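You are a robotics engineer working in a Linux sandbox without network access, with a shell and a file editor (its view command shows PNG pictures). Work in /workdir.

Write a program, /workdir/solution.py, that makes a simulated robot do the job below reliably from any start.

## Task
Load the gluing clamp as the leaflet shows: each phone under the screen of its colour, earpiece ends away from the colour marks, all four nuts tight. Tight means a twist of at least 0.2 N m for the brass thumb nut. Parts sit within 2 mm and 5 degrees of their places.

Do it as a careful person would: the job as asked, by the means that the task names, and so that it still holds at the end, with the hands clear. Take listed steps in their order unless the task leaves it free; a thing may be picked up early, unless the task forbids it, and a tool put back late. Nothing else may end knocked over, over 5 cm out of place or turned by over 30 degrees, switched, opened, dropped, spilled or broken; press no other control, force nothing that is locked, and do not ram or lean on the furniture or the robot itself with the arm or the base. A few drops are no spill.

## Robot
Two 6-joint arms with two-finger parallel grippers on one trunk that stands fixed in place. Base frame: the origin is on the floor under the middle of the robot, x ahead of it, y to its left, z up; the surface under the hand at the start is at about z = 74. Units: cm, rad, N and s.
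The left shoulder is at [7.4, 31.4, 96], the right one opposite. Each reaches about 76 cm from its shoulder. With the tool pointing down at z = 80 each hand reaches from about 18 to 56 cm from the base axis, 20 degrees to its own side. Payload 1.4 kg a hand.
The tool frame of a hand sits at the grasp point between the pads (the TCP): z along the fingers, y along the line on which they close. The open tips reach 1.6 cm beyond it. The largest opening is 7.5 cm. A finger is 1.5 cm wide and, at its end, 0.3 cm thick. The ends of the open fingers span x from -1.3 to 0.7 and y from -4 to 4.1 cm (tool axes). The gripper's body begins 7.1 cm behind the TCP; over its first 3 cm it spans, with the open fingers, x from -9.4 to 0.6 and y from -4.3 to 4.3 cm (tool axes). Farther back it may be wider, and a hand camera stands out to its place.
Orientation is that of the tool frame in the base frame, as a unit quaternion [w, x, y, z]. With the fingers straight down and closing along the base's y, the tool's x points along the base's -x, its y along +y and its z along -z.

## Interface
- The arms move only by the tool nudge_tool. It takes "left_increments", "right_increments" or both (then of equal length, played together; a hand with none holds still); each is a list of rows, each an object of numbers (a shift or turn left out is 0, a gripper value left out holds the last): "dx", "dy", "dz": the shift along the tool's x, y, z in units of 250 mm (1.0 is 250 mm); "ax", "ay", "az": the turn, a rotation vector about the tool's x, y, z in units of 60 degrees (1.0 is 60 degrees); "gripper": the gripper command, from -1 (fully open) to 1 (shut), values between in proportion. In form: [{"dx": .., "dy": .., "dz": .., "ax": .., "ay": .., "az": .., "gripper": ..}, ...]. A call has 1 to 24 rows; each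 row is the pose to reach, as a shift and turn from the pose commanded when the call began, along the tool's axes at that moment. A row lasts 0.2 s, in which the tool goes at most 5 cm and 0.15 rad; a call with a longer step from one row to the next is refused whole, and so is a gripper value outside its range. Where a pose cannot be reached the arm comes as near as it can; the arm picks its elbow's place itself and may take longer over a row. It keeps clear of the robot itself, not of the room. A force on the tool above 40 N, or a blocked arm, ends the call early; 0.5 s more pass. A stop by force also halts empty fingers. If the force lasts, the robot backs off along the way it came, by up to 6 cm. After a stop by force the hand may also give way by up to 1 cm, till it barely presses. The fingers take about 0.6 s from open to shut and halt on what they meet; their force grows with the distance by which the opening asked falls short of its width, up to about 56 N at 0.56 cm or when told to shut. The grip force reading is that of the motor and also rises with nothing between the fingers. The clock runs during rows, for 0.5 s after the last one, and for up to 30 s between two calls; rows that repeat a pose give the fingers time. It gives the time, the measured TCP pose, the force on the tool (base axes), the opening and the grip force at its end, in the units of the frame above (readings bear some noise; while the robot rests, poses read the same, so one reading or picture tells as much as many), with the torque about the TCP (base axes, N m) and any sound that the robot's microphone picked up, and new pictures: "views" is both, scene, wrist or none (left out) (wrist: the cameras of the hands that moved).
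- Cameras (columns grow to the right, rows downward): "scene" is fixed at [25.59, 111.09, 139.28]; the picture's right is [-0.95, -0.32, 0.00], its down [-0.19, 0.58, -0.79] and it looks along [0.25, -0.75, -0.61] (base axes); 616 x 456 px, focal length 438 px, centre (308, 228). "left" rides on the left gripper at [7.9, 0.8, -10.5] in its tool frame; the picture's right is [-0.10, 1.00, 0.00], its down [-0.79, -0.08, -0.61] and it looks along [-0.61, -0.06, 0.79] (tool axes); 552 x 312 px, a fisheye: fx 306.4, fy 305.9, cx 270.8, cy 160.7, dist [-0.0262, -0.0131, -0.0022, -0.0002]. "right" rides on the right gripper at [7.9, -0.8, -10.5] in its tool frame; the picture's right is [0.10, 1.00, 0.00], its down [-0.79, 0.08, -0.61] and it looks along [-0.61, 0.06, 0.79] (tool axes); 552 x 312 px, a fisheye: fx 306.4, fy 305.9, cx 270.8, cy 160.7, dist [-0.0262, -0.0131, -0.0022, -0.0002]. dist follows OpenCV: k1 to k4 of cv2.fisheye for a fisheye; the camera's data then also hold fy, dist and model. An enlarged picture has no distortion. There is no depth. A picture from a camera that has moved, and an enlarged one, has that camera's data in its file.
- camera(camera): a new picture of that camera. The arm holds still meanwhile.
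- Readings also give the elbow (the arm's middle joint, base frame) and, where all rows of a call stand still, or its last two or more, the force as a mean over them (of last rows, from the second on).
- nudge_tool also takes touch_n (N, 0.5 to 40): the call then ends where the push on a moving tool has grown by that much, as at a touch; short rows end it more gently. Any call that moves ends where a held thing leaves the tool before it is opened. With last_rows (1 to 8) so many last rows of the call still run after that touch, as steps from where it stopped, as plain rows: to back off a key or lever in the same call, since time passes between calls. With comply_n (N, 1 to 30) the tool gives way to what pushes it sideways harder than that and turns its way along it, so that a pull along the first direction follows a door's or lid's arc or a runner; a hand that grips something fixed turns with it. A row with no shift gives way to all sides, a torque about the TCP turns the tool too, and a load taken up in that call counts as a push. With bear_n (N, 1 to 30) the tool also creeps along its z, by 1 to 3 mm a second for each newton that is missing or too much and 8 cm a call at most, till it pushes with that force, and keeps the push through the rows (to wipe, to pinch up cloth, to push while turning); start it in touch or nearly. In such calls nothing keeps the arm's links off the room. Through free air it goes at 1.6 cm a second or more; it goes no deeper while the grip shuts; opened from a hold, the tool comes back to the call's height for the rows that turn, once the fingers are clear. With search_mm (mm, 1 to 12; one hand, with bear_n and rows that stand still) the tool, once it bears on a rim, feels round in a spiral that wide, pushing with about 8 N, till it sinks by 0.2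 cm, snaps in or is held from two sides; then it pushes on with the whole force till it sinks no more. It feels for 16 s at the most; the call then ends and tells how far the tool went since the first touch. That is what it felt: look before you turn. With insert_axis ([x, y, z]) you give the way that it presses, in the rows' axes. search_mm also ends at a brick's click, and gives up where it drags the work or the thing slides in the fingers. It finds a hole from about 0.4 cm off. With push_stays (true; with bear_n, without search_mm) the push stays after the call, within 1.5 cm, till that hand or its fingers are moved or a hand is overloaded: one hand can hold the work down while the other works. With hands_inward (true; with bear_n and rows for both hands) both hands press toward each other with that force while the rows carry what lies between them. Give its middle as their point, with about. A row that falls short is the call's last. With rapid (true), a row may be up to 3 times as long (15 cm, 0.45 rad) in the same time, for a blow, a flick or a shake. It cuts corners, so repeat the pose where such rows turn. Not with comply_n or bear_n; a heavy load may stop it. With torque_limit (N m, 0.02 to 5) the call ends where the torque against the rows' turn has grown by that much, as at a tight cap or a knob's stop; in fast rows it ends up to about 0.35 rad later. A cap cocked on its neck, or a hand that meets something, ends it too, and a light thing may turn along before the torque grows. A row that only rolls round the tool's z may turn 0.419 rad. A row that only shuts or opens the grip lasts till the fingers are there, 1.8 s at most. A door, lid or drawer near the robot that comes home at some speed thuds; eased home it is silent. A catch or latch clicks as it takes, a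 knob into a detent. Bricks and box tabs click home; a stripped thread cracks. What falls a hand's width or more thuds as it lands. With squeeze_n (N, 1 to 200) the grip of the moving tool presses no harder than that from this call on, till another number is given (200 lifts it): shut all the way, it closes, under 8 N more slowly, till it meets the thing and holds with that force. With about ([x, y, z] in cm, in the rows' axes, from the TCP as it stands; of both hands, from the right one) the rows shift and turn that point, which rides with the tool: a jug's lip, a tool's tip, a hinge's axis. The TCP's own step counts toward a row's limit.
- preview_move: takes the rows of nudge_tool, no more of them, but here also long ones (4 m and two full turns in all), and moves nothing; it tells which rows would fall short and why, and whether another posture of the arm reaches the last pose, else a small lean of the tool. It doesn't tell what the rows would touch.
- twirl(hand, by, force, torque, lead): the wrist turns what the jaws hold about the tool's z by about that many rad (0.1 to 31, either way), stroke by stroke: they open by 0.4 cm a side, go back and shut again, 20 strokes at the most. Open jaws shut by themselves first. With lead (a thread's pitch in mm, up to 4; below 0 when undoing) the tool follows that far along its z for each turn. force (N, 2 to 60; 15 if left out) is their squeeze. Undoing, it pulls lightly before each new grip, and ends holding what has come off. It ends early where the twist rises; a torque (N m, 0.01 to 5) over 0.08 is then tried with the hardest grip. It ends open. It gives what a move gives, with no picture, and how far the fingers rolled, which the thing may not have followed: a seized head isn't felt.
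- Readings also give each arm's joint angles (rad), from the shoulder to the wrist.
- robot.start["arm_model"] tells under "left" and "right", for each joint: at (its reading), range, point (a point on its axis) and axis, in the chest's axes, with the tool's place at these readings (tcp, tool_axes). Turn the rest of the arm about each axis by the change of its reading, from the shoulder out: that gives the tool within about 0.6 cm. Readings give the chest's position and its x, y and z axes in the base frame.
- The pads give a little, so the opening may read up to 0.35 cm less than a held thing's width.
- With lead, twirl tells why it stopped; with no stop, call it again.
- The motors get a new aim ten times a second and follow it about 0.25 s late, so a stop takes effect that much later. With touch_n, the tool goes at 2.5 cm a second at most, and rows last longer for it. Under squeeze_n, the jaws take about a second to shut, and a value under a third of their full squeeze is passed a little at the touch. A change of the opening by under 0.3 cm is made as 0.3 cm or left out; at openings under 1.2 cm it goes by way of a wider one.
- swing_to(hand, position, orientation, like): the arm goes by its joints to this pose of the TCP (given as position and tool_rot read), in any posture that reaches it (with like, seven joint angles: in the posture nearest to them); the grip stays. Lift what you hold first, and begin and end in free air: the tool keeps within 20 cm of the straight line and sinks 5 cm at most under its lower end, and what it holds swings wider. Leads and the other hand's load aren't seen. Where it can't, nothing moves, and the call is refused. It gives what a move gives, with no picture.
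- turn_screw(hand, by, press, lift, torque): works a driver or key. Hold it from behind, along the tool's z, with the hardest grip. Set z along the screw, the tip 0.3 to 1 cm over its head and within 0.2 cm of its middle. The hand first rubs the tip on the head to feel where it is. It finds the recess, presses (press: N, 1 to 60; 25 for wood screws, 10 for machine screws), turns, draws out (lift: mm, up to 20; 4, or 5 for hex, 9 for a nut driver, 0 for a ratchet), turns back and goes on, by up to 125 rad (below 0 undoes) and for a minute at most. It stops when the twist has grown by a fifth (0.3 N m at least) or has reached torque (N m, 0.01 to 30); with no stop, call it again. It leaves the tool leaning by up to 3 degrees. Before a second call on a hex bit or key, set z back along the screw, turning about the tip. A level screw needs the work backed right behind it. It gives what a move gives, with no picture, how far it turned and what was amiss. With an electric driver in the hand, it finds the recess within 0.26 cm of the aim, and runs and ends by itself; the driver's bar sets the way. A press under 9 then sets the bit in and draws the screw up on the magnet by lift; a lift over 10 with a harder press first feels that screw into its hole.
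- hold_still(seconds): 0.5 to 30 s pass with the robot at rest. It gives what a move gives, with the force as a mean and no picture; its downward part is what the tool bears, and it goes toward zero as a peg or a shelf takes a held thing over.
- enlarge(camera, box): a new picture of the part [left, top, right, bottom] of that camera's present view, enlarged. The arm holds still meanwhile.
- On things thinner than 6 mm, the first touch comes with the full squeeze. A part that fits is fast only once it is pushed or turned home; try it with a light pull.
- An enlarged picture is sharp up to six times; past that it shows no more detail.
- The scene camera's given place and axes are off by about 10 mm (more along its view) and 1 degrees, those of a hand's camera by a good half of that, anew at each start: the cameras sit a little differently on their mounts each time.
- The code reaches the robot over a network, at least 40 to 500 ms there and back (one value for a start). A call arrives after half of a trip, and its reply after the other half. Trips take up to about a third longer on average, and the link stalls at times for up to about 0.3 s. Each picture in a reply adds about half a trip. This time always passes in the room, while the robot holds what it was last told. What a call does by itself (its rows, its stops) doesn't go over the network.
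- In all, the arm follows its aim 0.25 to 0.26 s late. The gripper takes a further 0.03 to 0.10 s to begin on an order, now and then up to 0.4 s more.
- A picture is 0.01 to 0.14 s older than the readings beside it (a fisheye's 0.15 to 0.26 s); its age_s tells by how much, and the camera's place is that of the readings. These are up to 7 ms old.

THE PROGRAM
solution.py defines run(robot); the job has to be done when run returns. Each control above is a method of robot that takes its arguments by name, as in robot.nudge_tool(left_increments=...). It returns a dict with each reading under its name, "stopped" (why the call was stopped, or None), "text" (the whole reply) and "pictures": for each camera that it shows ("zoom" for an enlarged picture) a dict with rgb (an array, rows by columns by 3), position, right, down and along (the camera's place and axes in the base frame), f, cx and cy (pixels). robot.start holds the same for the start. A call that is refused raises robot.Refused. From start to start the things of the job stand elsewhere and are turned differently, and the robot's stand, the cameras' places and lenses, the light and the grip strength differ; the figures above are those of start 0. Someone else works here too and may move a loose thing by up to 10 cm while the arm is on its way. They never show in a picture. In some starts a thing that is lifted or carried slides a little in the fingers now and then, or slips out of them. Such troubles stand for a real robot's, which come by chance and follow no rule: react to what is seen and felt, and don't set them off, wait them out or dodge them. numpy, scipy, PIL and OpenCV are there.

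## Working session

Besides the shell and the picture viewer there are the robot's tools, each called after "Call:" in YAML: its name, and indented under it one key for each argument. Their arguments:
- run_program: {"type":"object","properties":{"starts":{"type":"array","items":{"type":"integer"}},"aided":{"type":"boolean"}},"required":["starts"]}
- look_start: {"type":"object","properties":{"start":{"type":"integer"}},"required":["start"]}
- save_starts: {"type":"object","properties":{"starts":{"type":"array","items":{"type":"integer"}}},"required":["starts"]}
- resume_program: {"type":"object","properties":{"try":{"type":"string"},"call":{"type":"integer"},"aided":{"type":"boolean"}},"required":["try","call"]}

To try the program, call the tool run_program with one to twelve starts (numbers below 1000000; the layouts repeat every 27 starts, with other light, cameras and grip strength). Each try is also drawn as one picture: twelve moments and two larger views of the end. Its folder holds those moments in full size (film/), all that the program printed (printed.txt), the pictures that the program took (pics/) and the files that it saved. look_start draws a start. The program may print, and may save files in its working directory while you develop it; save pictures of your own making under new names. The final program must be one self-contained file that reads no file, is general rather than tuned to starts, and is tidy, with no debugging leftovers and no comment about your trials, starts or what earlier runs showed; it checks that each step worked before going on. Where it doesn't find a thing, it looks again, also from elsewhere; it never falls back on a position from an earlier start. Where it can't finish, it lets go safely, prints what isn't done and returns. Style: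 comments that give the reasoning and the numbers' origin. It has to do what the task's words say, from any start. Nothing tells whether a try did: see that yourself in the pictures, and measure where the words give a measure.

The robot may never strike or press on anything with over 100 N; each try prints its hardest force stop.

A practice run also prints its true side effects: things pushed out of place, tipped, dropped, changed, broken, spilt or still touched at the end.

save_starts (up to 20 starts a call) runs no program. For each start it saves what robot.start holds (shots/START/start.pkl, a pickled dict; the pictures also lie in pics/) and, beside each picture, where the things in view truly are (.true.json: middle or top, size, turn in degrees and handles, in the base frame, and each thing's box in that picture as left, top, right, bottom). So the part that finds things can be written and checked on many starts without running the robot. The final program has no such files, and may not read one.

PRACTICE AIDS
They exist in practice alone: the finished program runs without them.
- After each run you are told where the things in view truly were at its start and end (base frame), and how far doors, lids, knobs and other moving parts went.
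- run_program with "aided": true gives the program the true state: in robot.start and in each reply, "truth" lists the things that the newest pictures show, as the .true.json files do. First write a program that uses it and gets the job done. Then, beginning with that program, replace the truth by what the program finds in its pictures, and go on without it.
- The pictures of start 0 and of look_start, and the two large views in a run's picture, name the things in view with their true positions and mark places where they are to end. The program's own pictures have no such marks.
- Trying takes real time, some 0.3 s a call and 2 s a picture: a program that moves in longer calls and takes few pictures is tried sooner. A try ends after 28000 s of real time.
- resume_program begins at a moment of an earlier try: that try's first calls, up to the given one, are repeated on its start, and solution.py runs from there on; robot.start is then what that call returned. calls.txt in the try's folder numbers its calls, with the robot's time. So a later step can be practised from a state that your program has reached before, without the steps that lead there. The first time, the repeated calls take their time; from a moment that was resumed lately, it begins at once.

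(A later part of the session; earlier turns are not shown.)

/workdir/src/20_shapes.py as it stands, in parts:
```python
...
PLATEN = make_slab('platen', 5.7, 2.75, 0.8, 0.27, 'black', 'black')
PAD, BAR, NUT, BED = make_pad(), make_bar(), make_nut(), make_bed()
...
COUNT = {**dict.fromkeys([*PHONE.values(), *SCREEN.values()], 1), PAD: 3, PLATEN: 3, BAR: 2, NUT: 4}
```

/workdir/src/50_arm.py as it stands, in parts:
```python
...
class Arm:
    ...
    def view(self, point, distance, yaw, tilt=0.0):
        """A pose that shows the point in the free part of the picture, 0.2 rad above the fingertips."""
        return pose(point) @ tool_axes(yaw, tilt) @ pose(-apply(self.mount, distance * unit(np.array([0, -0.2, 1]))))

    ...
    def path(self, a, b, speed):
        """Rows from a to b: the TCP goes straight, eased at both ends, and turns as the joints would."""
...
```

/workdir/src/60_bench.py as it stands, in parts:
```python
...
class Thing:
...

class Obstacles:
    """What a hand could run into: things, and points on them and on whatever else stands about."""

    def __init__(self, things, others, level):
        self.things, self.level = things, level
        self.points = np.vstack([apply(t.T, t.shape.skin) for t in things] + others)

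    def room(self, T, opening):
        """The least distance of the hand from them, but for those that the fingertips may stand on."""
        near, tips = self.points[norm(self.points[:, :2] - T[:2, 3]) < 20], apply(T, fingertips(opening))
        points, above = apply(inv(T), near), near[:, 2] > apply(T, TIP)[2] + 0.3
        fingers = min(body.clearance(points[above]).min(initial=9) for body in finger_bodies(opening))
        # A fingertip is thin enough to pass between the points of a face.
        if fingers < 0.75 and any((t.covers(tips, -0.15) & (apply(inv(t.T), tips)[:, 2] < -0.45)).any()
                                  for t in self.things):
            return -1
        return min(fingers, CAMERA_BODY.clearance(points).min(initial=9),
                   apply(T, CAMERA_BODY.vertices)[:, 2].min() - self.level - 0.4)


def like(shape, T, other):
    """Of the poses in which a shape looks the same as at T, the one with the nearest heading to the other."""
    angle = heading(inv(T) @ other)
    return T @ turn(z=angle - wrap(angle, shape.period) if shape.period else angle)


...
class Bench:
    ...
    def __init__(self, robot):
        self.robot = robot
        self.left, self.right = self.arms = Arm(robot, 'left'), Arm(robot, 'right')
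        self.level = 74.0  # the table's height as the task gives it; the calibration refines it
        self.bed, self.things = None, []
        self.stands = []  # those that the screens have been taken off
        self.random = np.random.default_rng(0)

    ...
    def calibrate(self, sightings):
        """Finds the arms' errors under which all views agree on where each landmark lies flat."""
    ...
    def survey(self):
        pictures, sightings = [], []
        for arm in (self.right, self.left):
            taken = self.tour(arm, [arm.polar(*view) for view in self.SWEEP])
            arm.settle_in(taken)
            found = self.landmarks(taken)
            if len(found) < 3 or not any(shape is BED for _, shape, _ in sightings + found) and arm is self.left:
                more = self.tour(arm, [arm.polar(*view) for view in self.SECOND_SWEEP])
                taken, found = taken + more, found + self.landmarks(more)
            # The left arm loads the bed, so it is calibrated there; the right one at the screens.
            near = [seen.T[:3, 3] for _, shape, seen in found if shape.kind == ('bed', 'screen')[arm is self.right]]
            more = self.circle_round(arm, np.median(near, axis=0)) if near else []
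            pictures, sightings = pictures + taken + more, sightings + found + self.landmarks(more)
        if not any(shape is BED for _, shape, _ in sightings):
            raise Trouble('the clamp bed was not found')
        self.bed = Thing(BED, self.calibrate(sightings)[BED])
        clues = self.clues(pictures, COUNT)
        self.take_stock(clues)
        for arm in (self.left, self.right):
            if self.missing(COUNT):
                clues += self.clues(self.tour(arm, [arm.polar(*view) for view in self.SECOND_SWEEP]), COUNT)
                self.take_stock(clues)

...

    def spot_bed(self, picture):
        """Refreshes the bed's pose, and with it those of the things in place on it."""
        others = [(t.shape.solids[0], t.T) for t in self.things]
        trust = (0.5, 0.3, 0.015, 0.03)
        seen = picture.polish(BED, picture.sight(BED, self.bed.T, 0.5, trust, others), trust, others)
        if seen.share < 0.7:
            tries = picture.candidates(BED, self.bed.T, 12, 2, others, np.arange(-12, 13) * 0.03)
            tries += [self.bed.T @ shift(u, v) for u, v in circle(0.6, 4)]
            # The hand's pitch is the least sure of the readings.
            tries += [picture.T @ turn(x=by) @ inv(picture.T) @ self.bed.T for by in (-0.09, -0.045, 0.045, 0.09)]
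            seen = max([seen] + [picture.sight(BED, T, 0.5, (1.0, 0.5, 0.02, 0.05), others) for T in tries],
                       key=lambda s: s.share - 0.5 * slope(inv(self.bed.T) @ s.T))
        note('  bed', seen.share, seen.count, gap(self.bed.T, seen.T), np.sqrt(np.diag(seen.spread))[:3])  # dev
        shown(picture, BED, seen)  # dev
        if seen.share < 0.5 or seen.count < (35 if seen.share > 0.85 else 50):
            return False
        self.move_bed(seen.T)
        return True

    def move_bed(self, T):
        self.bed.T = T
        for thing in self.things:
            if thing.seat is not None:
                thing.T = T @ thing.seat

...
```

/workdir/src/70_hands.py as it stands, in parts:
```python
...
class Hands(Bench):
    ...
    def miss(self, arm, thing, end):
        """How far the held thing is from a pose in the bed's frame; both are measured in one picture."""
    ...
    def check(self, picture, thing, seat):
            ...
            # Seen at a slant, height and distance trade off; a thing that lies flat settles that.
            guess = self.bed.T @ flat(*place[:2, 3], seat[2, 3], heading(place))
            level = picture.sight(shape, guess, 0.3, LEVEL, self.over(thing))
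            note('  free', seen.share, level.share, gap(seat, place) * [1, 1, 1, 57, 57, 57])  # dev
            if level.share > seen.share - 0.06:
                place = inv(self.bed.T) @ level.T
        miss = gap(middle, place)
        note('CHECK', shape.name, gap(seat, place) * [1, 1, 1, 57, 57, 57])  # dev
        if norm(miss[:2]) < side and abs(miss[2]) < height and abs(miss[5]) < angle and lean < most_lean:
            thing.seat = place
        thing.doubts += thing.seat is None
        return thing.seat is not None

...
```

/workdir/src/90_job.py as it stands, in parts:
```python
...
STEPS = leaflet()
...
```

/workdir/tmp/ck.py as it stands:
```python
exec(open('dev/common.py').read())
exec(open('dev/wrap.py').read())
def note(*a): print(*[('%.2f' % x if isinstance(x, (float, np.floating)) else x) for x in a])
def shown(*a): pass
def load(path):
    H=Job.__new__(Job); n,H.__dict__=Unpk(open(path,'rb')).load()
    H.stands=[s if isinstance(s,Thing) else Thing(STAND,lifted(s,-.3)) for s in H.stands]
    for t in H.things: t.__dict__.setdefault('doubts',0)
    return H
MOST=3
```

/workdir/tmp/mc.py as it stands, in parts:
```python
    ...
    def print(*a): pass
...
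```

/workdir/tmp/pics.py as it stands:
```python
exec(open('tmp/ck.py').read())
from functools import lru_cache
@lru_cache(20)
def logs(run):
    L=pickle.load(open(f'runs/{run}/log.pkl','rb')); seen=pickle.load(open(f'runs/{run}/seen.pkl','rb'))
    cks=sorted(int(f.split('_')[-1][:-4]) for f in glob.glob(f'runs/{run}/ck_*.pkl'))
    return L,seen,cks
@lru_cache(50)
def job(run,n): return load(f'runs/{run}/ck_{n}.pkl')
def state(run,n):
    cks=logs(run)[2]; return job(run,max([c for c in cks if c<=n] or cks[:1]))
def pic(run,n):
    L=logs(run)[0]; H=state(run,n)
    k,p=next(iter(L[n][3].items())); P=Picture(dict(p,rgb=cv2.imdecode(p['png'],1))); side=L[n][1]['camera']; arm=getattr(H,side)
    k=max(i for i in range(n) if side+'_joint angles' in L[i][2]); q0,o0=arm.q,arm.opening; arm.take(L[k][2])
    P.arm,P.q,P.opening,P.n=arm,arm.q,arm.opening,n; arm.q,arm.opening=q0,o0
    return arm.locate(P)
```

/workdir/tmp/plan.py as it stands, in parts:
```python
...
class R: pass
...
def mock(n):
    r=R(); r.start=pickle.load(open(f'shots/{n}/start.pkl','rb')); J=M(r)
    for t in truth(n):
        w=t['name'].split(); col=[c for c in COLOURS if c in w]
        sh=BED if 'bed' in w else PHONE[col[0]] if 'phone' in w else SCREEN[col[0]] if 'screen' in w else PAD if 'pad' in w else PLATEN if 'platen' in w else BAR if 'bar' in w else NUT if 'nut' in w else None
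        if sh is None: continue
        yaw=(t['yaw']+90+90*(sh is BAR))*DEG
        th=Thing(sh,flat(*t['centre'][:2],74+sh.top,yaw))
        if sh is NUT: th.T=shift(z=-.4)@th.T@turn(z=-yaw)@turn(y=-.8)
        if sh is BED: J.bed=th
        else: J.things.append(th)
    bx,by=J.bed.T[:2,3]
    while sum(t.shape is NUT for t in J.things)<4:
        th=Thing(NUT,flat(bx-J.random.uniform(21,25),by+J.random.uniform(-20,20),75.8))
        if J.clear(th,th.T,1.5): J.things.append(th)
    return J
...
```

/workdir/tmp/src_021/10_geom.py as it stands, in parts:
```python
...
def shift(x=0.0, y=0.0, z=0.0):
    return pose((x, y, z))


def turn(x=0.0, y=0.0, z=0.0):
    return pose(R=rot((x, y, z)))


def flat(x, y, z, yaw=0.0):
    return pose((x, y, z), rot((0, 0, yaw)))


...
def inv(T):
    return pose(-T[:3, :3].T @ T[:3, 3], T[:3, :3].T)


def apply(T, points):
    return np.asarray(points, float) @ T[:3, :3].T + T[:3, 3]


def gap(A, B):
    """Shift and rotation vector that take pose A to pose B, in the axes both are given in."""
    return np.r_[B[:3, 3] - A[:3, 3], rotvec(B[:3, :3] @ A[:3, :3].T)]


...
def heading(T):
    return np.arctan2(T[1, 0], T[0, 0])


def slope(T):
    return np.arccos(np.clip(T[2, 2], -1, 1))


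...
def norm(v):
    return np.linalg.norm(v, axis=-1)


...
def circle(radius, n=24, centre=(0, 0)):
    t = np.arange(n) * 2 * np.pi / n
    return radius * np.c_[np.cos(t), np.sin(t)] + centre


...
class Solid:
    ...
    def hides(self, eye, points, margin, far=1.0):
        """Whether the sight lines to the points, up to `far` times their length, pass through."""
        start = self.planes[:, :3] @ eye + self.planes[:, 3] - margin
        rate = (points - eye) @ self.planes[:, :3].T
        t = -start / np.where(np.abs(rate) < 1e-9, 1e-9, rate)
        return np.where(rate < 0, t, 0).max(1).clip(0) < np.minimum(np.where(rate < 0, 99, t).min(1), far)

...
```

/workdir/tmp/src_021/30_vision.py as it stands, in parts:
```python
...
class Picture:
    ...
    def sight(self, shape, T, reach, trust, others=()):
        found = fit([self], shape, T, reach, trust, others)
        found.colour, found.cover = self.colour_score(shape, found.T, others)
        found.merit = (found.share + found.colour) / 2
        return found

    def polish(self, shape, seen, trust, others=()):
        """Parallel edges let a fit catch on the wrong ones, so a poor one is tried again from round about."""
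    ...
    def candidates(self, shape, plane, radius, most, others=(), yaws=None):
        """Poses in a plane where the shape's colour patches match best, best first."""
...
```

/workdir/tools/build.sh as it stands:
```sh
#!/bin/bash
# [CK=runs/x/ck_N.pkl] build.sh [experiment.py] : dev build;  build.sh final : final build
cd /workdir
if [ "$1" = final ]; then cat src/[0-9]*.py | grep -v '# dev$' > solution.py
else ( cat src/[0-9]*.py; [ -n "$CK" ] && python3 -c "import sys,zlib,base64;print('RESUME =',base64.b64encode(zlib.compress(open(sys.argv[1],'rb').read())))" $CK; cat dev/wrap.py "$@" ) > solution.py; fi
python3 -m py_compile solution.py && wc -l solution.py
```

View /workdir/tmp/a.png

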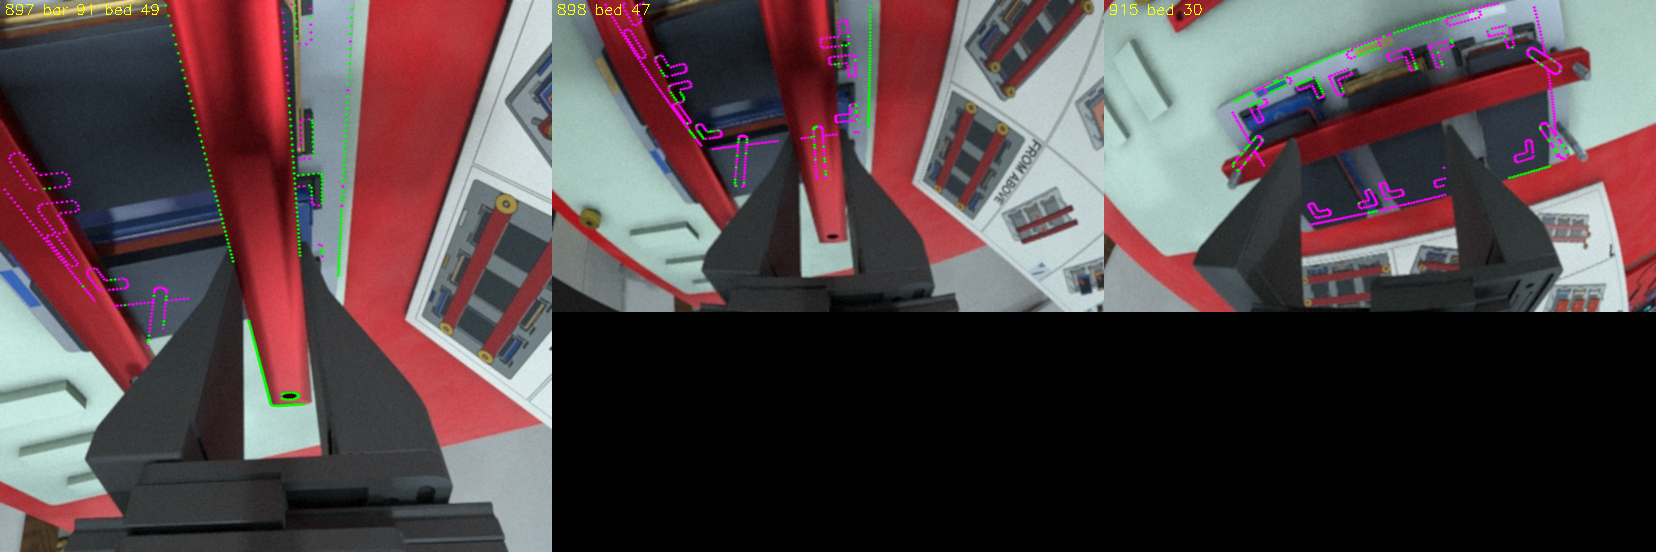

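```bash
cd /workdir && awk '/^\[(7[2-9]|8[0-3])[0-9] /' runs/028_start3/notes.txt | grep "  bed\|PLAN\|CHECK\|miss \[.*\]$" | grep -v "go left" | cut -c1-150 | head -50; cat tools/ov.py; python3 tools/ov.py 028_start12 3 1.0 1146 1343 1436; cp tmp/a.png tmp/b1.png; python3 tools/ov.py 028_start11 3 1.0 856 942;  cp tmp/a.png tmp/b2.png; python3 tools/ov.py 028_start4 3 1.0 773; cp tmp/a.png tmp/b3.png; python3 - <<'E'
import cv2,numpy as np
a,b,c=[cv2.imread(f'/workdir/tmp/b{i}.png') for i in (1,2,3)]
cv2.imwrite('/workdir/tmp/a.png',np.vstack([a,np.hstack([b[:,:1104],c[:,:552]])]))
E
```

```text
[721 1346]   bed 0.72 157 [ 0.08  0.11  0.23 -0.00 -0.01  0.01] [0.02 0.02 0.03]
[721 1346] miss [-0.19  1.14  0.74  6.21  2.05  1.89]
[727 1355]   bed 0.75 187 [ 0.02  0.05 -0.10  0.00  0.01  0.00] [0.02 0.02 0.03]
[727 1355] miss [ 0.23 -0.15  1.07  0.01 -1.79 -0.18]
[731 1360]   bed 0.73 192 [-0.02 -0.02 -0.00  0.00 -0.00 -0.00] [0.02 0.02 0.03]
[731 1360] miss [ 0.37 -0.08  1.09  0.40 -1.99 -0.18]
[734 1367]   bed 0.79 182 [-0.04 -0.05 -0.16  0.00  0.01 -0.00] [0.02 0.02 0.04]
[734 1367] miss [-0.08 -0.05 -0.14  0.93 -0.40 -0.13]
[738 1377]   bed 0.87 218 [ 0.01  0.23  0.06 -0.00  0.00  0.00] [0.02 0.02 0.03]
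[738 1377] miss [-0.10 -0.40 -1.50  0.04  0.21 -0.18]
[741 1384]   bed 0.86 223 [-0.01 -0.09 -0.07 -0.00  0.00 -0.00] [0.02 0.02 0.03]
[741 1384] miss [ 0.03 -0.56 -1.74  1.06  0.86 -0.13]
[745 1393]   bed 0.84 228 [-0.04 -0.11  0.03  0.00 -0.00 -0.00] [0.02 0.02 0.04]
[745 1393] miss [-0.02 -0.59 -2.52  1.06  1.60 -0.18]
[748 1396]   bed 0.86 184 [ 0.08  0.02  0.07 -0.00 -0.00  0.00] [0.02 0.02 0.03]
[748 1396] CHECK bar [-0.09 -0.47 -0.10  0.43 -0.03  0.06]
[749 1398] PLAN bar [34.83 20.45 75.16] to [3.60 0.00 3.52] hold [-2.65  0.00  0.87] 16.00 roll 0.60
[762 1419]   bed 0.88 157 [-0.07  0.09 -0.12  0.00  0.01  0.00] [0.02 0.03 0.03]
[762 1419] miss [-0.13 -0.17  2.01  0.37  0.02 -0.27]
[765 1426]   bed 0.86 150 [ 0.07 -0.00 -0.05  0.00  0.00  0.00] [0.02 0.04 0.04]
[765 1426] miss [ 0.14  0.05  1.05  0.08 -1.06  0.12]
[768 1429]   bed 0.80 148 [-0.01 -0.08  0.11 -0.00 -0.00 -0.00] [0.01 0.04 0.04]
[768 1429] miss [ 0.29  0.08  1.01 -0.21 -1.15  0.14]
[771 1432]   bed 0.88 149 [-0.02 -0.06 -0.02  0.00  0.00 -0.00] [0.01 0.04 0.04]
[771 1432] miss [ 0.26  0.05  1.02 -0.80 -1.19  0.15]
[774 1440]   bed 0.78 133 [-0.06 -0.04 -0.12  0.01  0.00 -0.00] [0.02 0.08 0.05]
[774 1440] miss [ 0.29  0.18 -0.04  1.54 -0.24  0.14]
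[778 1449]   bed 0.84 107 [-0.14 -0.18 -0.01 -0.01 -0.00  0.00] [0.01 0.09 0.14]
[778 1449] miss [ 1.30  0.45 -1.12  5.65 -0.58 -1.06]
[780 1453]   bed 0.74 126 [ 0.23  0.11  0.18 -0.01 -0.00 -0.00] [0.01 0.05 0.07]
[780 1453] miss [ 1.10  0.40  0.85  6.16 -0.40 -0.94]
[782 1457]   bed 0.81 130 [-0.01  0.25 -0.16  0.01  0.00  0.00] [0.02 0.04 0.04]
[782 1457] miss [ 0.22 -0.13  1.19 -0.34 -1.65 -0.24]
[788 1464]   bed 0.80 138 [-0.01 -0.18  0.10  0.00  0.00 -0.01] [0.02 0.04 0.04]
[788 1464] miss [ 0.37  0.23  1.20 -0.12 -2.32  0.16]
[792 1469]   bed 0.81 140 [-0.00  0.02  0.02 -0.00 -0.00  0.00] [0.02 0.04 0.04]
[792 1469] miss [ 0.34 -0.08  1.18 -1.14 -2.32 -0.04]
[795 1477]   bed 0.80 99 [-0.04 -0.25 -0.24 -0.01  0.01 -0.00] [0.03 0.13 0.18]
[795 1477] miss [ 0.01 -0.10  0.04  2.16  0.34  0.10]
[799 1486]   bed 0.81 123 [ 0.02  0.44  0.03  0.00 -0.01  0.01] [0.02 0.09 0.12]
[799 1486] miss [-0.06 -1.08 -1.84  0.22  0.47 -0.40]
[801 1489]   bed 0.67 102 [ 0.07 -0.38 -0.02 -0.01 -0.00  0.01] [0.03 0.10 0.18]
[801 1489] miss [-0.17 -1.20  0.88  0.50  1.31 -0.80]
[810 1503]   bed 0.68 79 [ 0.02  0.81 -0.28  0.05 -0.02 -0.00] [0.05 0.13 0.25]
[810 1503] miss [ 0.34 -0.33  1.13 -2.74  0.03  0.11]
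[812 1508]   bed 0.69 84 [ 0.04 -0.10 -0.25  0.00 -0.01  0.00] [0.03 0.10 0.15]
[812 1508] miss [ 0.36  0.16  1.13 -0.56 -0.92 -0.23]
[816 1513]   bed 0.54 99 [-0.03 -0.58  0.27  0.00 -0.00 -0.00] [0.04 0.11 0.23]
[816 1513] miss [ 0.39  0.62  0.93 -1.18 -0.84  0.25]
[819 1522]   bed 0.78 98 [-0.04 -0.55 -0.20 -0.00  0.00 -0.00] [0.03 0.14 0.18]
"usage: ov.py run cols scale idx|a:b ... : logged pictures with the fitted models -> tmp/a.png"
exec(open('/workdir/dev/common.py').read())
run,cols,sc=sys.argv[1],int(sys.argv[2]),float(sys.argv[3]); d=f'/workdir/runs/{run}/'
L=pickle.load(open(d+'log.pkl','rb')); S=pickle.load(open(d+'seen.pkl','rb')); ims=[]; idx=[]
SH={s.name:s for s in [BED,*COUNT]}
for a in sys.argv[4:]:
    idx+=list(range(int(a.split(':')[0]),min(len(L),int(a.split(':')[1])+1))) if ':' in a else [int(a)]
for i in idx:
    for k,p in L[i][3].items():
        p['rgb']=cv2.imdecode(p['png'],1); mine=[s for s in S if s[0]==i]; pic=Picture(p)
        if mine: pic.hand=[(b,inv(mine[0][4])) for b in finger_bodies(mine[0][5])]
        im=pic.rgb.copy()
        for s in mine:
            others=[(SH[o[1]].solids[0],o[2]) for o in mine if o[1]!=s[1] and o[1]!='bed']
            e=pic.edges(SH[s[1]],s[2],.004,others)
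            if e is None: continue
            P,al,rays,g,w=e; uv=pic.pixel(apply(s[2],P)); q=pic.pixel(rays*10)
            for a,b,ww in zip(uv,q,w): cv2.circle(im,tuple(int(v) for v in (a-.5)*16),12,(0,255,0) if ww>0 and norm(a-b)<1.2 else (255,0,255),-1,cv2.LINE_AA,4)
        im=cv2.resize(im,None,fx=sc,fy=sc,interpolation=cv2.INTER_AREA if sc<1 else cv2.INTER_CUBIC)
        cv2.putText(im,f'{i} '+' '.join('%s %d'%(s[1].split()[-1],100*s[3]) for s in mine),(4,14),0,.5,(255,255,0),1); ims.append(im)
sheet(ims,cols)
```

View /workdir/tmp/a.png

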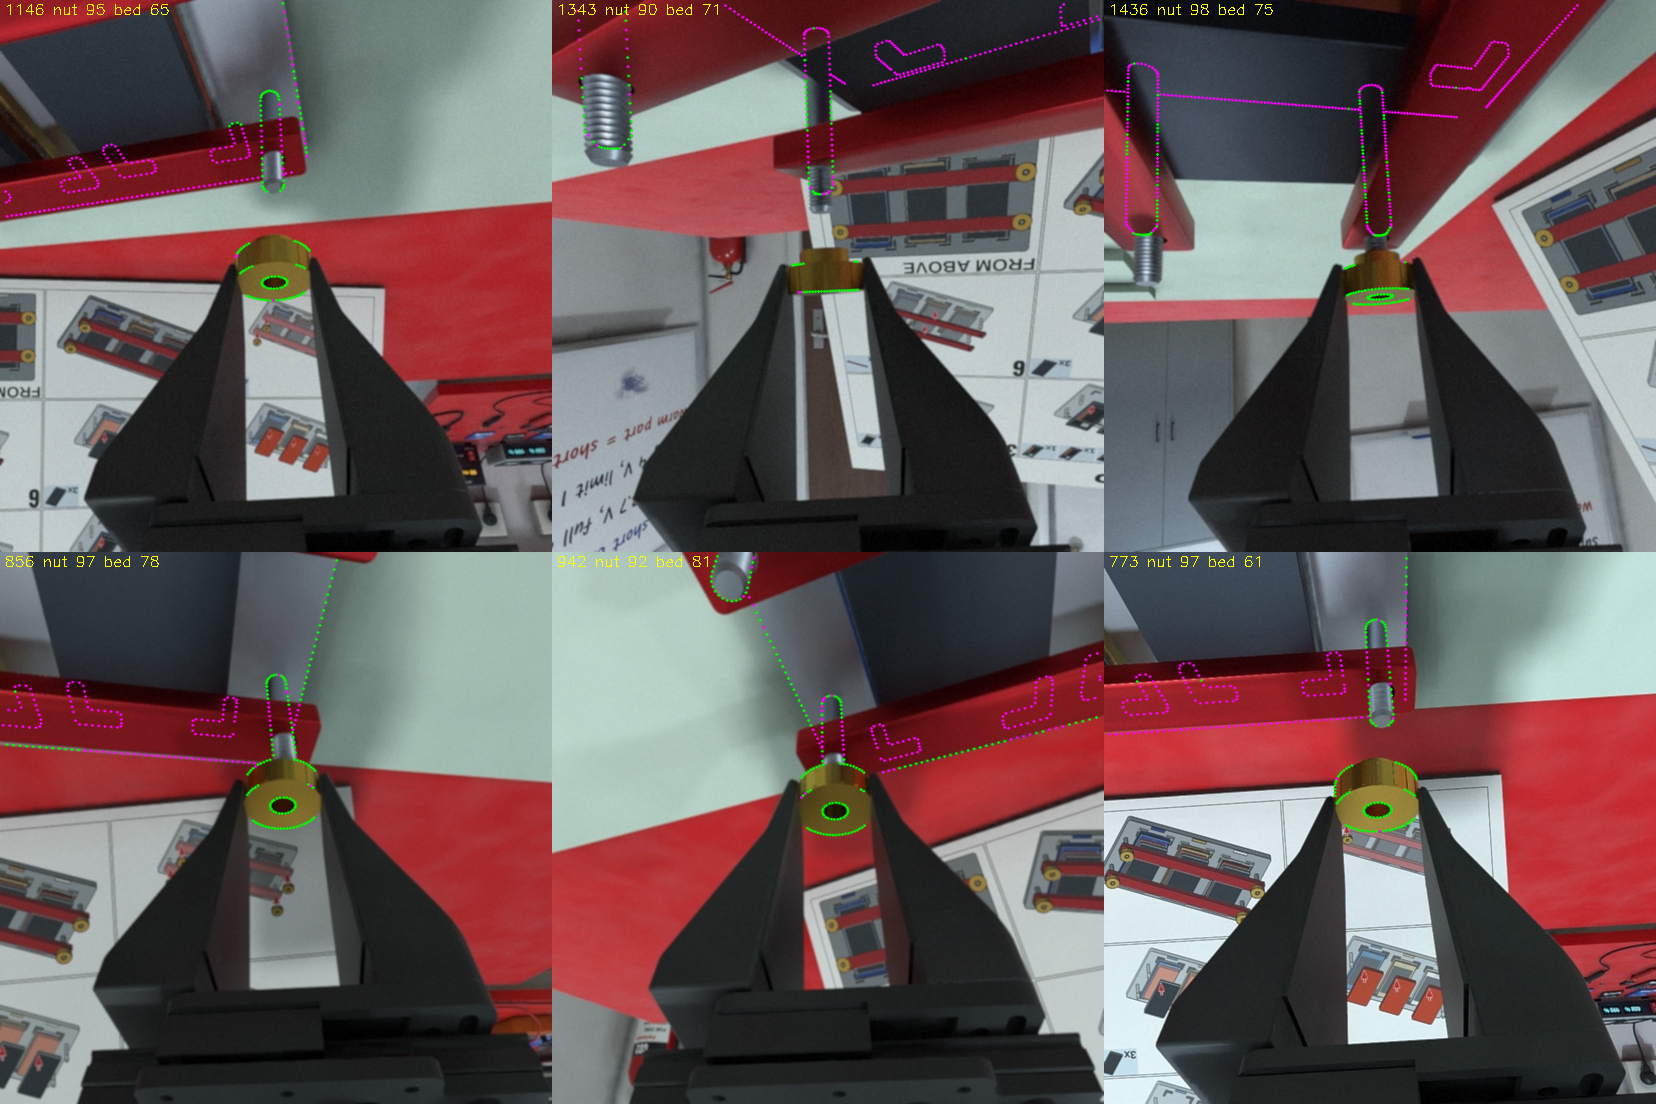

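```bash
cd /workdir && cat > tmp/e3.py <<'E'
import sys; sys.path.insert(0,'tools'); from ed import *
sub(60, "class Obstacles:", '''class LoadedBed:
    """The bed and the parts in place on it, to be fitted as one shape."""

    half, patches = BED.half, BED.patches

    def __init__(self, things):
        self.parts = [(t.shape, t.seat) for t in things if t.seat is not None]
        self.outlined = [(BED, np.eye(4))]
        # The bed's own edges are the most exact, but the platens and the bars leave too few of them in view.
        if sum(shape is PLATEN for shape, _ in self.parts) == COUNT[PLATEN]:
            self.outlined += [(shape, seat) for shape, seat in self.parts if shape in (PLATEN, BAR)]

    def edge_points(self, eye, step, blur):
        found = []
        for shape, T in self.outlined:
            points, along, out, tint = shape.edge_points(apply(inv(T), eye), step, blur)
            points, keep = apply(T, points), np.ones(len(points), bool)
            for other, seat in self.parts:
                if seat is not T:
                    keep[keep] = ~other.solids[0].hides(apply(inv(seat), eye), apply(inv(seat), points[keep]), 0.06, 0.99)
            found.append((points[keep], along[keep] @ T[:3, :3].T, out[keep] @ T[:3, :3].T, tint[keep]))
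        return map(np.concatenate, zip(*found))


class Obstacles:''')
sub(60, "        self.bed, self.things = None, []\n", "        self.bed, self.things = None, []\n        self.anchor = None  # the bed's pose as the last good view of it had it, made level\n")
sub(60, "        self.bed = Thing(BED, self.calibrate(sightings)[BED])\n", "        self.anchor = self.calibrate(sightings)[BED]\n        self.bed = Thing(BED, self.anchor)\n")
cut(60, "    def spot_bed(self, picture):", "    def move_bed(self, T):", '''    def spot_bed(self, picture):
        """Refreshes the bed's pose, and with it those of the things in place on it."""
        shape, others = LoadedBed(self.things), [(t.shape.solids[0], t.T) for t in self.things if t.seat is None]
        trust = (0.5, 0.3, 0.015, 0.03)
        seen = picture.polish(shape, picture.sight(shape, self.bed.T, 0.5, trust, others), trust, others)
        if seen.share < 0.7:
            # A run of poor views may have led the pose astray, so the search starts afresh.
            tries = [self.anchor] + [self.anchor @ shift(u, v) for u, v in circle(0.6, 4)]
            tries += picture.candidates(BED, self.anchor, 12, 2, others, np.arange(-12, 13) * 0.03)
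            # The hand's pitch is the least sure of the readings.
            tries += [picture.T @ turn(x=by) @ inv(picture.T) @ self.anchor for by in (-0.09, -0.045, 0.045, 0.09)]
            seen = max([seen] + [picture.sight(shape, T, 0.5, (1.0, 0.5, 0.02, 0.05), others) for T in tries],
                       key=lambda s: s.share - 0.5 * slope(s.T) - 0.02 * norm((s.T - self.anchor)[:3, 3]))
        note('  bed', seen.share, seen.count, gap(self.bed.T, seen.T), np.sqrt(np.diag(seen.spread))[:3], gap(self.anchor, seen.T))  # dev
        shown(picture, BED, seen)  # dev
        if seen.share < 0.5 or seen.count < (35 if seen.share > 0.75 else 50):
            return False
        self.move_bed(seen.T)
        if seen.share > 0.7 and seen.count > 300:
            self.anchor = flat(*seen.T[:2, 3], self.anchor[2, 3], heading(seen.T))
        return True

''')
sub(70, '''        if norm(miss[:2]) < side and abs(miss[2]) < height and abs(miss[5]) < angle and lean < most_lean:
            thing.seat = place
''', '''        if norm(miss[:2]) < side and abs(miss[2]) < height and abs(miss[5]) < angle and lean < most_lean:
            thing.seat = like(shape, seat, place) if shape in (BAR, NUT) else place
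''')
sub('/workdir/tmp/ck.py', "    for t in H.things: t.__dict__.setdefault('doubts',0)\n", "    for t in H.things: t.__dict__.setdefault('doubts',0)\n    if H.bed and 'anchor' not in H.__dict__: H.anchor=flat(*H.bed.T[:2,3],H.level+BED.top,heading(H.bed.T))\n")
sub('/workdir/tmp/plan.py', "if sh is BED: J.bed=th", "if sh is BED: J.bed=th; J.anchor=th.T")
E
python3 tmp/e3.py && tools/build.sh && cat > tmp/bedrep.py <<'E'
"replay of the bed fit in the bar and nut phases: bedrep.py run [v]"
import sys; argv=sys.argv
exec(open('tmp/pics.py').read())
import re,copy
np.set_printoptions(precision=2,floatmode='fixed')
out=[]
def note(*a): out.append(a)
for run in [a for a in argv[1:] if a!='v']:
    L,seen,cks=logs(run); last=None; R=[]; t0=time.time()
    for s in seen:
        if s[1]!='bed': continue
        n=s[0]; H=state(run,n)
        if sum(t.shape is PLATEN and t.seat is not None for t in H.things)<3: continue
        if H is not last:
            if last: H.anchor=last.anchor; T=last.bed.T
            else: T=H.bed.T
            for t in H.things:
                if t.seat is not None and t.shape is BAR: t.seat=like(BAR,min((x for _,x in STEPS[4]),key=lambda x:abs(x[0,3]-t.seat[0,3])),t.seat)
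            H.move_bed(T); last=H
        P=pic(run,n); mine=[o for o in seen if o[0]==n and o[1] in('bar','nut')]
        keep=H.things; held=None
        if mine:
            held=Thing({'bar':BAR,'nut':NUT}[mine[0][1]],P.T@mine[0][2]); H.things=keep+[held]
        ok=H.spot_bed(P); H.things=keep; b=out[-1]
        old=inv(s[2])@mine[0][2] if mine else None; new=inv(H.bed.T)@held.T if mine else None
        R.append((n,ok,s[3],b[1],b[2],mine[0][1] if mine else '',old,new))
        if 'v' in argv: print(n,ok,'%.2f -> %.2f'%(s[3],b[1]),b[2],b[4],b[5],mine[0][1] if mine else '',*([old[:3,3],new[:3,3]] if mine else []))
    print(run,len(R),'fails',[r[0] for r in R if not r[1]],'share old/new',np.percentile([r[2] for r in R],[2,50]),np.percentile([r[3] for r in R],[2,50]),'count',np.percentile([r[4] for r in R],[2,50]),'%.0fs'%(time.time()-t0))
    for k,top in (('bar',5.0),('nut',6.1)):
        for j,name in ((6,'old'),(7,'new')):
            A=np.array([r[j][:3,3] for r in R if r[5]==k and r[6][2,3]<top and abs(abs(r[6][0,3])-3.6)<.6]).reshape(-1,3)
            A[:,0]-=np.sign(A[:,0])*3.6
            if k=='nut': A[:,1]-=np.sign(A[:,1])*13.3
            if len(A): print('   ',k,name,len(A),A.mean(0),A.std(0))
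E
(timeout 550 python3 tmp/bedrep.py 028_start12 028_start11 028_start8 > tmp/r2.txt 2>&1 &); timeout 550 python3 tmp/bedrep.py 028_start3 v | tail -64 | cut -c1-170; timeout 300 python3 tmp/bedrep.py 028_start4 028_start6; cat tmp/r2.txt
```

```text
2358 solution.py
694 True 0.93 -> 0.87 738 [0.01 0.01 0.02] [-0.02  0.20 -0.00 -0.00  0.00  0.00] 
708 True 0.78 -> 0.77 291 [0.01 0.01 0.02] [ 0.06 -0.11 -0.00 -0.01 -0.00  0.00] bar [-3.91 -0.08  8.08] [-3.87 -0.11  8.14]
712 True 0.73 -> 0.69 323 [0.01 0.01 0.01] [ 0.09 -0.20  0.06 -0.01 -0.01  0.00] bar [-3.37  0.10  6.84] [-3.33  0.18  6.96]
715 True 0.76 -> 0.73 361 [0.01 0.01 0.01] [ 0.04 -0.14 -0.08 -0.01 -0.01  0.00] bar [-3.57  0.19  6.00] [-3.45  0.29  6.15]
719 True 0.86 -> 0.74 332 [0.01 0.01 0.02] [-0.05 -0.20  0.00 -0.01 -0.00 -0.01] bar [-3.80  1.10  4.92] [-3.71  1.18  5.00]
721 True 0.72 -> 0.71 304 [0.01 0.01 0.02] [ 0.08  0.11  0.16 -0.01 -0.01  0.01] bar [-3.78  1.09  6.84] [-3.71  1.18  6.96]
727 True 0.75 -> 0.73 309 [0.01 0.01 0.01] [ 0.00  0.03  0.06 -0.01 -0.01  0.00] bar [-3.37 -0.20  7.17] [-3.27 -0.12  7.30]
731 True 0.73 -> 0.76 348 [0.01 0.01 0.01] [-0.02 -0.02  0.06 -0.01 -0.01 -0.00] bar [-3.23 -0.13  7.19] [-3.13 -0.08  7.32]
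734 True 0.79 -> 0.79 346 [0.01 0.01 0.02] [-0.03 -0.06 -0.06 -0.01 -0.00 -0.00] bar [-3.68 -0.05  5.96] [-3.59  0.02  6.06]
738 True 0.87 -> 0.76 382 [0.01 0.02 0.02] [ 0.00  0.23  0.03 -0.01 -0.00  0.00] bar [-3.70 -0.40  4.60] [-3.60 -0.31  4.67]
741 True 0.86 -> 0.79 401 [0.01 0.02 0.02] [-0.01 -0.09 -0.03 -0.01 -0.00 -0.00] bar [-3.57 -0.56  4.36] [-3.48 -0.48  4.42]
745 True 0.84 -> 0.81 434 [0.01 0.02 0.02] [-0.02 -0.07  0.00 -0.01  0.00 -0.00] bar [-3.62 -0.59  3.58] [-3.59 -0.54  3.61]
748 True 0.86 -> 0.81 409 [0.01 0.02 0.02] [ 0.08  0.02  0.08 -0.01 -0.00  0.00] bar [-3.69 -0.47  3.42] [-3.66 -0.42  3.45]
762 True 0.88 -> 0.82 383 [0.01 0.01 0.01] [-0.08  0.17  0.01 -0.01 -0.00  0.00] bar [3.47 0.03 8.11] [ 3.57 -0.03  8.05]
765 True 0.86 -> 0.79 361 [0.01 0.01 0.01] [ 0.06  0.01 -0.02 -0.01 -0.00  0.00] bar [3.74 0.25 7.15] [3.87 0.17 7.05]
768 True 0.80 -> 0.78 354 [0.01 0.01 0.01] [-0.01 -0.07  0.08 -0.01 -0.00 -0.00] bar [3.88 0.28 7.11] [4.01 0.19 7.01]
771 True 0.88 -> 0.78 355 [0.01 0.01 0.01] [-0.02 -0.05  0.07 -0.01 -0.00  0.00] bar [3.86 0.25 7.12] [3.99 0.14 7.01]
774 True 0.78 -> 0.74 320 [0.01 0.01 0.01] [-0.05 -0.02 -0.06 -0.00 -0.00 -0.01] bar [3.89 0.18 6.06] [4.02 0.05 5.95]
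778 True 0.84 -> 0.78 260 [0.01 0.01 0.01] [-0.12 -0.12  0.07 -0.00  0.01  0.00] bar [4.90 0.45 4.98] [4.92 0.32 4.79]
780 True 0.74 -> 0.72 270 [0.01 0.02 0.02] [ 0.11 -0.04  0.25 -0.00 -0.00  0.00] bar [4.70 0.35 6.95] [4.76 0.31 6.74]
782 True 0.81 -> 0.75 356 [0.01 0.01 0.01] [ 0.08  0.16 -0.03 -0.01 -0.00  0.01] bar [ 3.82 -0.18  7.29] [ 3.92 -0.25  7.20]
788 True 0.80 -> 0.74 345 [0.01 0.01 0.01] [-0.03 -0.17  0.07 -0.01 -0.00 -0.00] bar [3.97 0.18 7.30] [4.09 0.06 7.20]
792 True 0.81 -> 0.76 360 [0.01 0.01 0.01] [ 0.01  0.00  0.07 -0.01 -0.00 -0.00] bar [ 3.94 -0.13  7.28] [ 4.03 -0.22  7.20]
795 True 0.80 -> 0.71 278 [0.01 0.01 0.01] [-0.08 -0.15 -0.03 -0.01  0.00 -0.00] bar [ 3.61 -0.10  6.14] [ 3.72 -0.26  5.93]
799 True 0.81 -> 0.75 318 [0.01 0.01 0.01] [-0.04  0.20  0.00 -0.01 -0.00  0.00] bar [ 3.54 -1.08  4.26] [ 3.60 -1.13  4.08]
801 True 0.67 -> 0.72 312 [0.01 0.01 0.01] [ 0.05 -0.06  0.19 -0.01 -0.00 -0.00] bar [ 3.42 -0.75  6.98] [ 3.48 -1.04  6.59]
810 True 0.68 -> 0.71 303 [0.01 0.02 0.01] [-0.01 -0.07  0.10 -0.01 -0.00 -0.00] bar [3.94 0.12 7.23] [3.93 0.37 6.73]
812 True 0.69 -> 0.71 315 [0.01 0.01 0.01] [ 0.03  0.07  0.01 -0.01 -0.00 -0.00] bar [3.96 0.61 7.23] [3.91 0.69 6.61]
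816 True 0.54 -> 0.68 306 [0.01 0.02 0.01] [-0.01 -0.11  0.11 -0.01 -0.01  0.00] bar [3.98 1.07 7.03] [3.91 0.67 6.59]
819 True 0.78 -> 0.68 278 [0.01 0.01 0.01] [-0.05 -0.11 -0.00 -0.01  0.01 -0.00] bar [3.81 1.66 6.44] [3.67 0.77 5.96]
821 True 0.68 -> 0.69 314 [0.01 0.02 0.01] [ 0.03 -0.09  0.20 -0.01 -0.01 -0.00] bar [3.77 1.84 7.11] [3.72 0.88 6.38]
827 True 0.54 -> 0.78 354 [0.01 0.01 0.01] [-0.02 -0.11  0.08 -0.01 -0.00  0.00] bar [4.10 0.36 7.52] [ 4.01 -0.77  6.87]
832 True 0.67 -> 0.79 355 [0.01 0.01 0.01] [-0.01 -0.11  0.08 -0.01 -0.00 -0.00] bar [4.13 0.29 7.75] [ 3.99 -0.83  6.91]
841 True 0.64 -> 0.76 333 [0.01 0.01 0.01] [-0.00  0.04  0.09 -0.01 -0.00  0.00] bar [4.03 0.17 7.26] [ 3.88 -1.07  6.37]
844 True 0.68 -> 0.76 319 [0.01 0.01 0.01] [-0.03 -0.04 -0.08 -0.01  0.00 -0.00] bar [ 4.03 -0.18  6.94] [ 3.84 -1.40  6.03]
848 True 0.77 -> 0.74 268 [0.01 0.02 0.02] [-0.09  0.25 -0.01 -0.01  0.01 -0.00] bar [ 5.26 -1.45  5.10] [ 5.02 -2.54  4.33]
850 True 0.80 -> 0.85 289 [0.01 0.02 0.02] [ 0.10  0.10  0.19 -0.01  0.00 -0.00] bar [ 5.28 -1.44  6.76] [ 4.93 -2.53  5.97]
854 True 0.59 -> 0.80 349 [0.01 0.01 0.01] [ 0.06  0.08  0.10 -0.01 -0.00  0.00] bar [ 3.85 -0.23  7.36] [ 3.61 -1.43  6.27]
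861 True 0.58 -> 0.82 351 [0.01 0.01 0.01] [-0.04 -0.14  0.11 -0.01 -0.00 -0.00] bar [ 4.14 -0.72  7.64] [ 3.85 -1.36  6.34]
870 True 0.55 -> 0.82 357 [0.01 0.01 0.01] [ 0.01  0.06  0.09 -0.01 -0.00  0.00] bar [ 4.18 -0.37  7.94] [ 3.82 -1.22  6.40]
873 True 0.51 -> 0.82 357 [0.01 0.01 0.01] [-0.07  0.00 -0.13 -0.01  0.00 -0.00] bar [4.32 0.01 7.49] [ 3.80 -1.05  6.08]
877 True 0.62 -> 0.77 322 [0.01 0.01 0.02] [-0.01  0.07 -0.19 -0.01  0.00  0.00] bar [ 4.67 -0.01  7.44] [ 4.08 -1.46  6.07]
879 True 0.62 -> 0.79 329 [0.01 0.01 0.01] [ 0.09 -0.07 -0.06 -0.01 -0.00 -0.00] bar [ 4.77 -0.08  7.50] [ 4.09 -1.53  6.06]
888 True 0.55 -> 0.89 381 [0.01 0.01 0.02] [ 0.02  0.05  0.05 -0.01 -0.01  0.00] bar [4.14 0.44 7.88] [ 3.53 -1.26  6.02]
897 True 0.50 -> 0.91 366 [0.01 0.01 0.02] [ 0.02  0.13 -0.00 -0.01 -0.00  0.00] bar [4.42 1.00 7.81] [ 3.75 -0.99  6.04]
898 True 0.48 -> 0.73 374 [0.01 0.02 0.02] [-0.02  0.00 -0.04 -0.01 -0.01 -0.00] 
913 True 0.27 -> 0.82 773 [0.01 0.01 0.01] [-0.07  0.17 -0.03  0.00 -0.00  0.00] 
915 True 0.30 -> 0.79 774 [0.01 0.01 0.02] [ 0.15 -0.32  0.13  0.00 -0.00 -0.01] 
917 True 0.28 -> 0.83 777 [0.01 0.01 0.01] [-0.15  0.28 -0.04  0.00 -0.00  0.01] 
919 True 0.31 -> 0.79 764 [0.01 0.01 0.01] [ 0.15 -0.32  0.15 -0.00 -0.00 -0.01] 
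921 True 0.30 -> 0.83 781 [0.01 0.01 0.01] [-0.11  0.38 -0.03  0.00 -0.00  0.01] 
923 True 0.31 -> 0.80 775 [0.01 0.01 0.02] [ 0.07 -0.47  0.12 -0.00 -0.00 -0.01] 
925 True 0.27 -> 0.82 769 [0.01 0.01 0.01] [-0.12  0.44 -0.01  0.00 -0.00  0.01] 
927 True 0.31 -> 0.79 772 [0.01 0.01 0.02] [ 0.12 -0.40  0.11 -0.00 -0.00 -0.01] 
929 True 0.29 -> 0.81 767 [0.01 0.01 0.01] [-0.13  0.34 -0.03 -0.00  0.00  0.01] 
931 True 0.30 -> 0.79 761 [0.01 0.01 0.02] [ 0.14 -0.29  0.13 -0.00 -0.00 -0.01] 
933 True 0.29 -> 0.81 762 [0.01 0.01 0.01] [-0.13  0.29 -0.02 -0.00 -0.00  0.00] 
935 True 0.31 -> 0.80 773 [0.01 0.01 0.02] [ 0.17 -0.29  0.12 -0.00 -0.00 -0.00] 
028_start3 58 fails [] share old/new [0.28 0.69] [0.68 0.78] count [268.28 354.50] 31s
    bar old 6 [-0.07 -0.33  4.19] [0.07 0.68 0.53]
    bar new 6 [-0.01 -0.28  4.21] [0.07 0.70 0.55]
028_start4 51 fails [] share old/new [0.62 0.85] [0.57 0.78] count [132.00 315.00] 31s
    bar old 8 [-0.07 -0.13  4.19] [0.11 0.47 0.47]
    bar new 8 [-0.02 -0.15  4.14] [0.11 0.43 0.52]
    nut old 8 [-0.04  0.01  5.74] [0.03 0.03 0.05]
    nut new 8 [0.02 0.04 5.67] [0.05 0.03 0.10]
028_start6 44 fails [] share old/new [0.56 0.82] [0.54 0.72] count [139.44 340.50] 42s
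    bar old 6 [-0.03 -0.16  3.95] [0.05 0.19 0.39]
    bar new 6 [-0.01 -0.19  3.90] [0.06 0.22 0.42]
    nut old 8 [-0.02 -0.00  5.76] [0.06 0.01 0.12]
    nut new 8 [ 0.07 -0.02  5.67] [0.07 0.05 0.16]
```

```bash
cd /workdir && cat tmp/r2.txt | tail -60 && wc -l src/* && ls runs | tail -20
```

```text
   151 src/10_geom.py
   224 src/20_shapes.py
   248 src/30_vision.py
    60 src/40_kin.py
   347 src/50_arm.py
   384 src/60_bench.py
   405 src/70_hands.py
   175 src/80_nuts.py
   310 src/90_job.py
  2304 total
027_start13
027_start2
027_start3
027_start4
027_start5
027_start6
027_start8
027_start9
028_start0
028_start10
028_start11
028_start12
028_start13
028_start2
028_start3
028_start4
028_start6
028_start7
028_start8
028_start9
```

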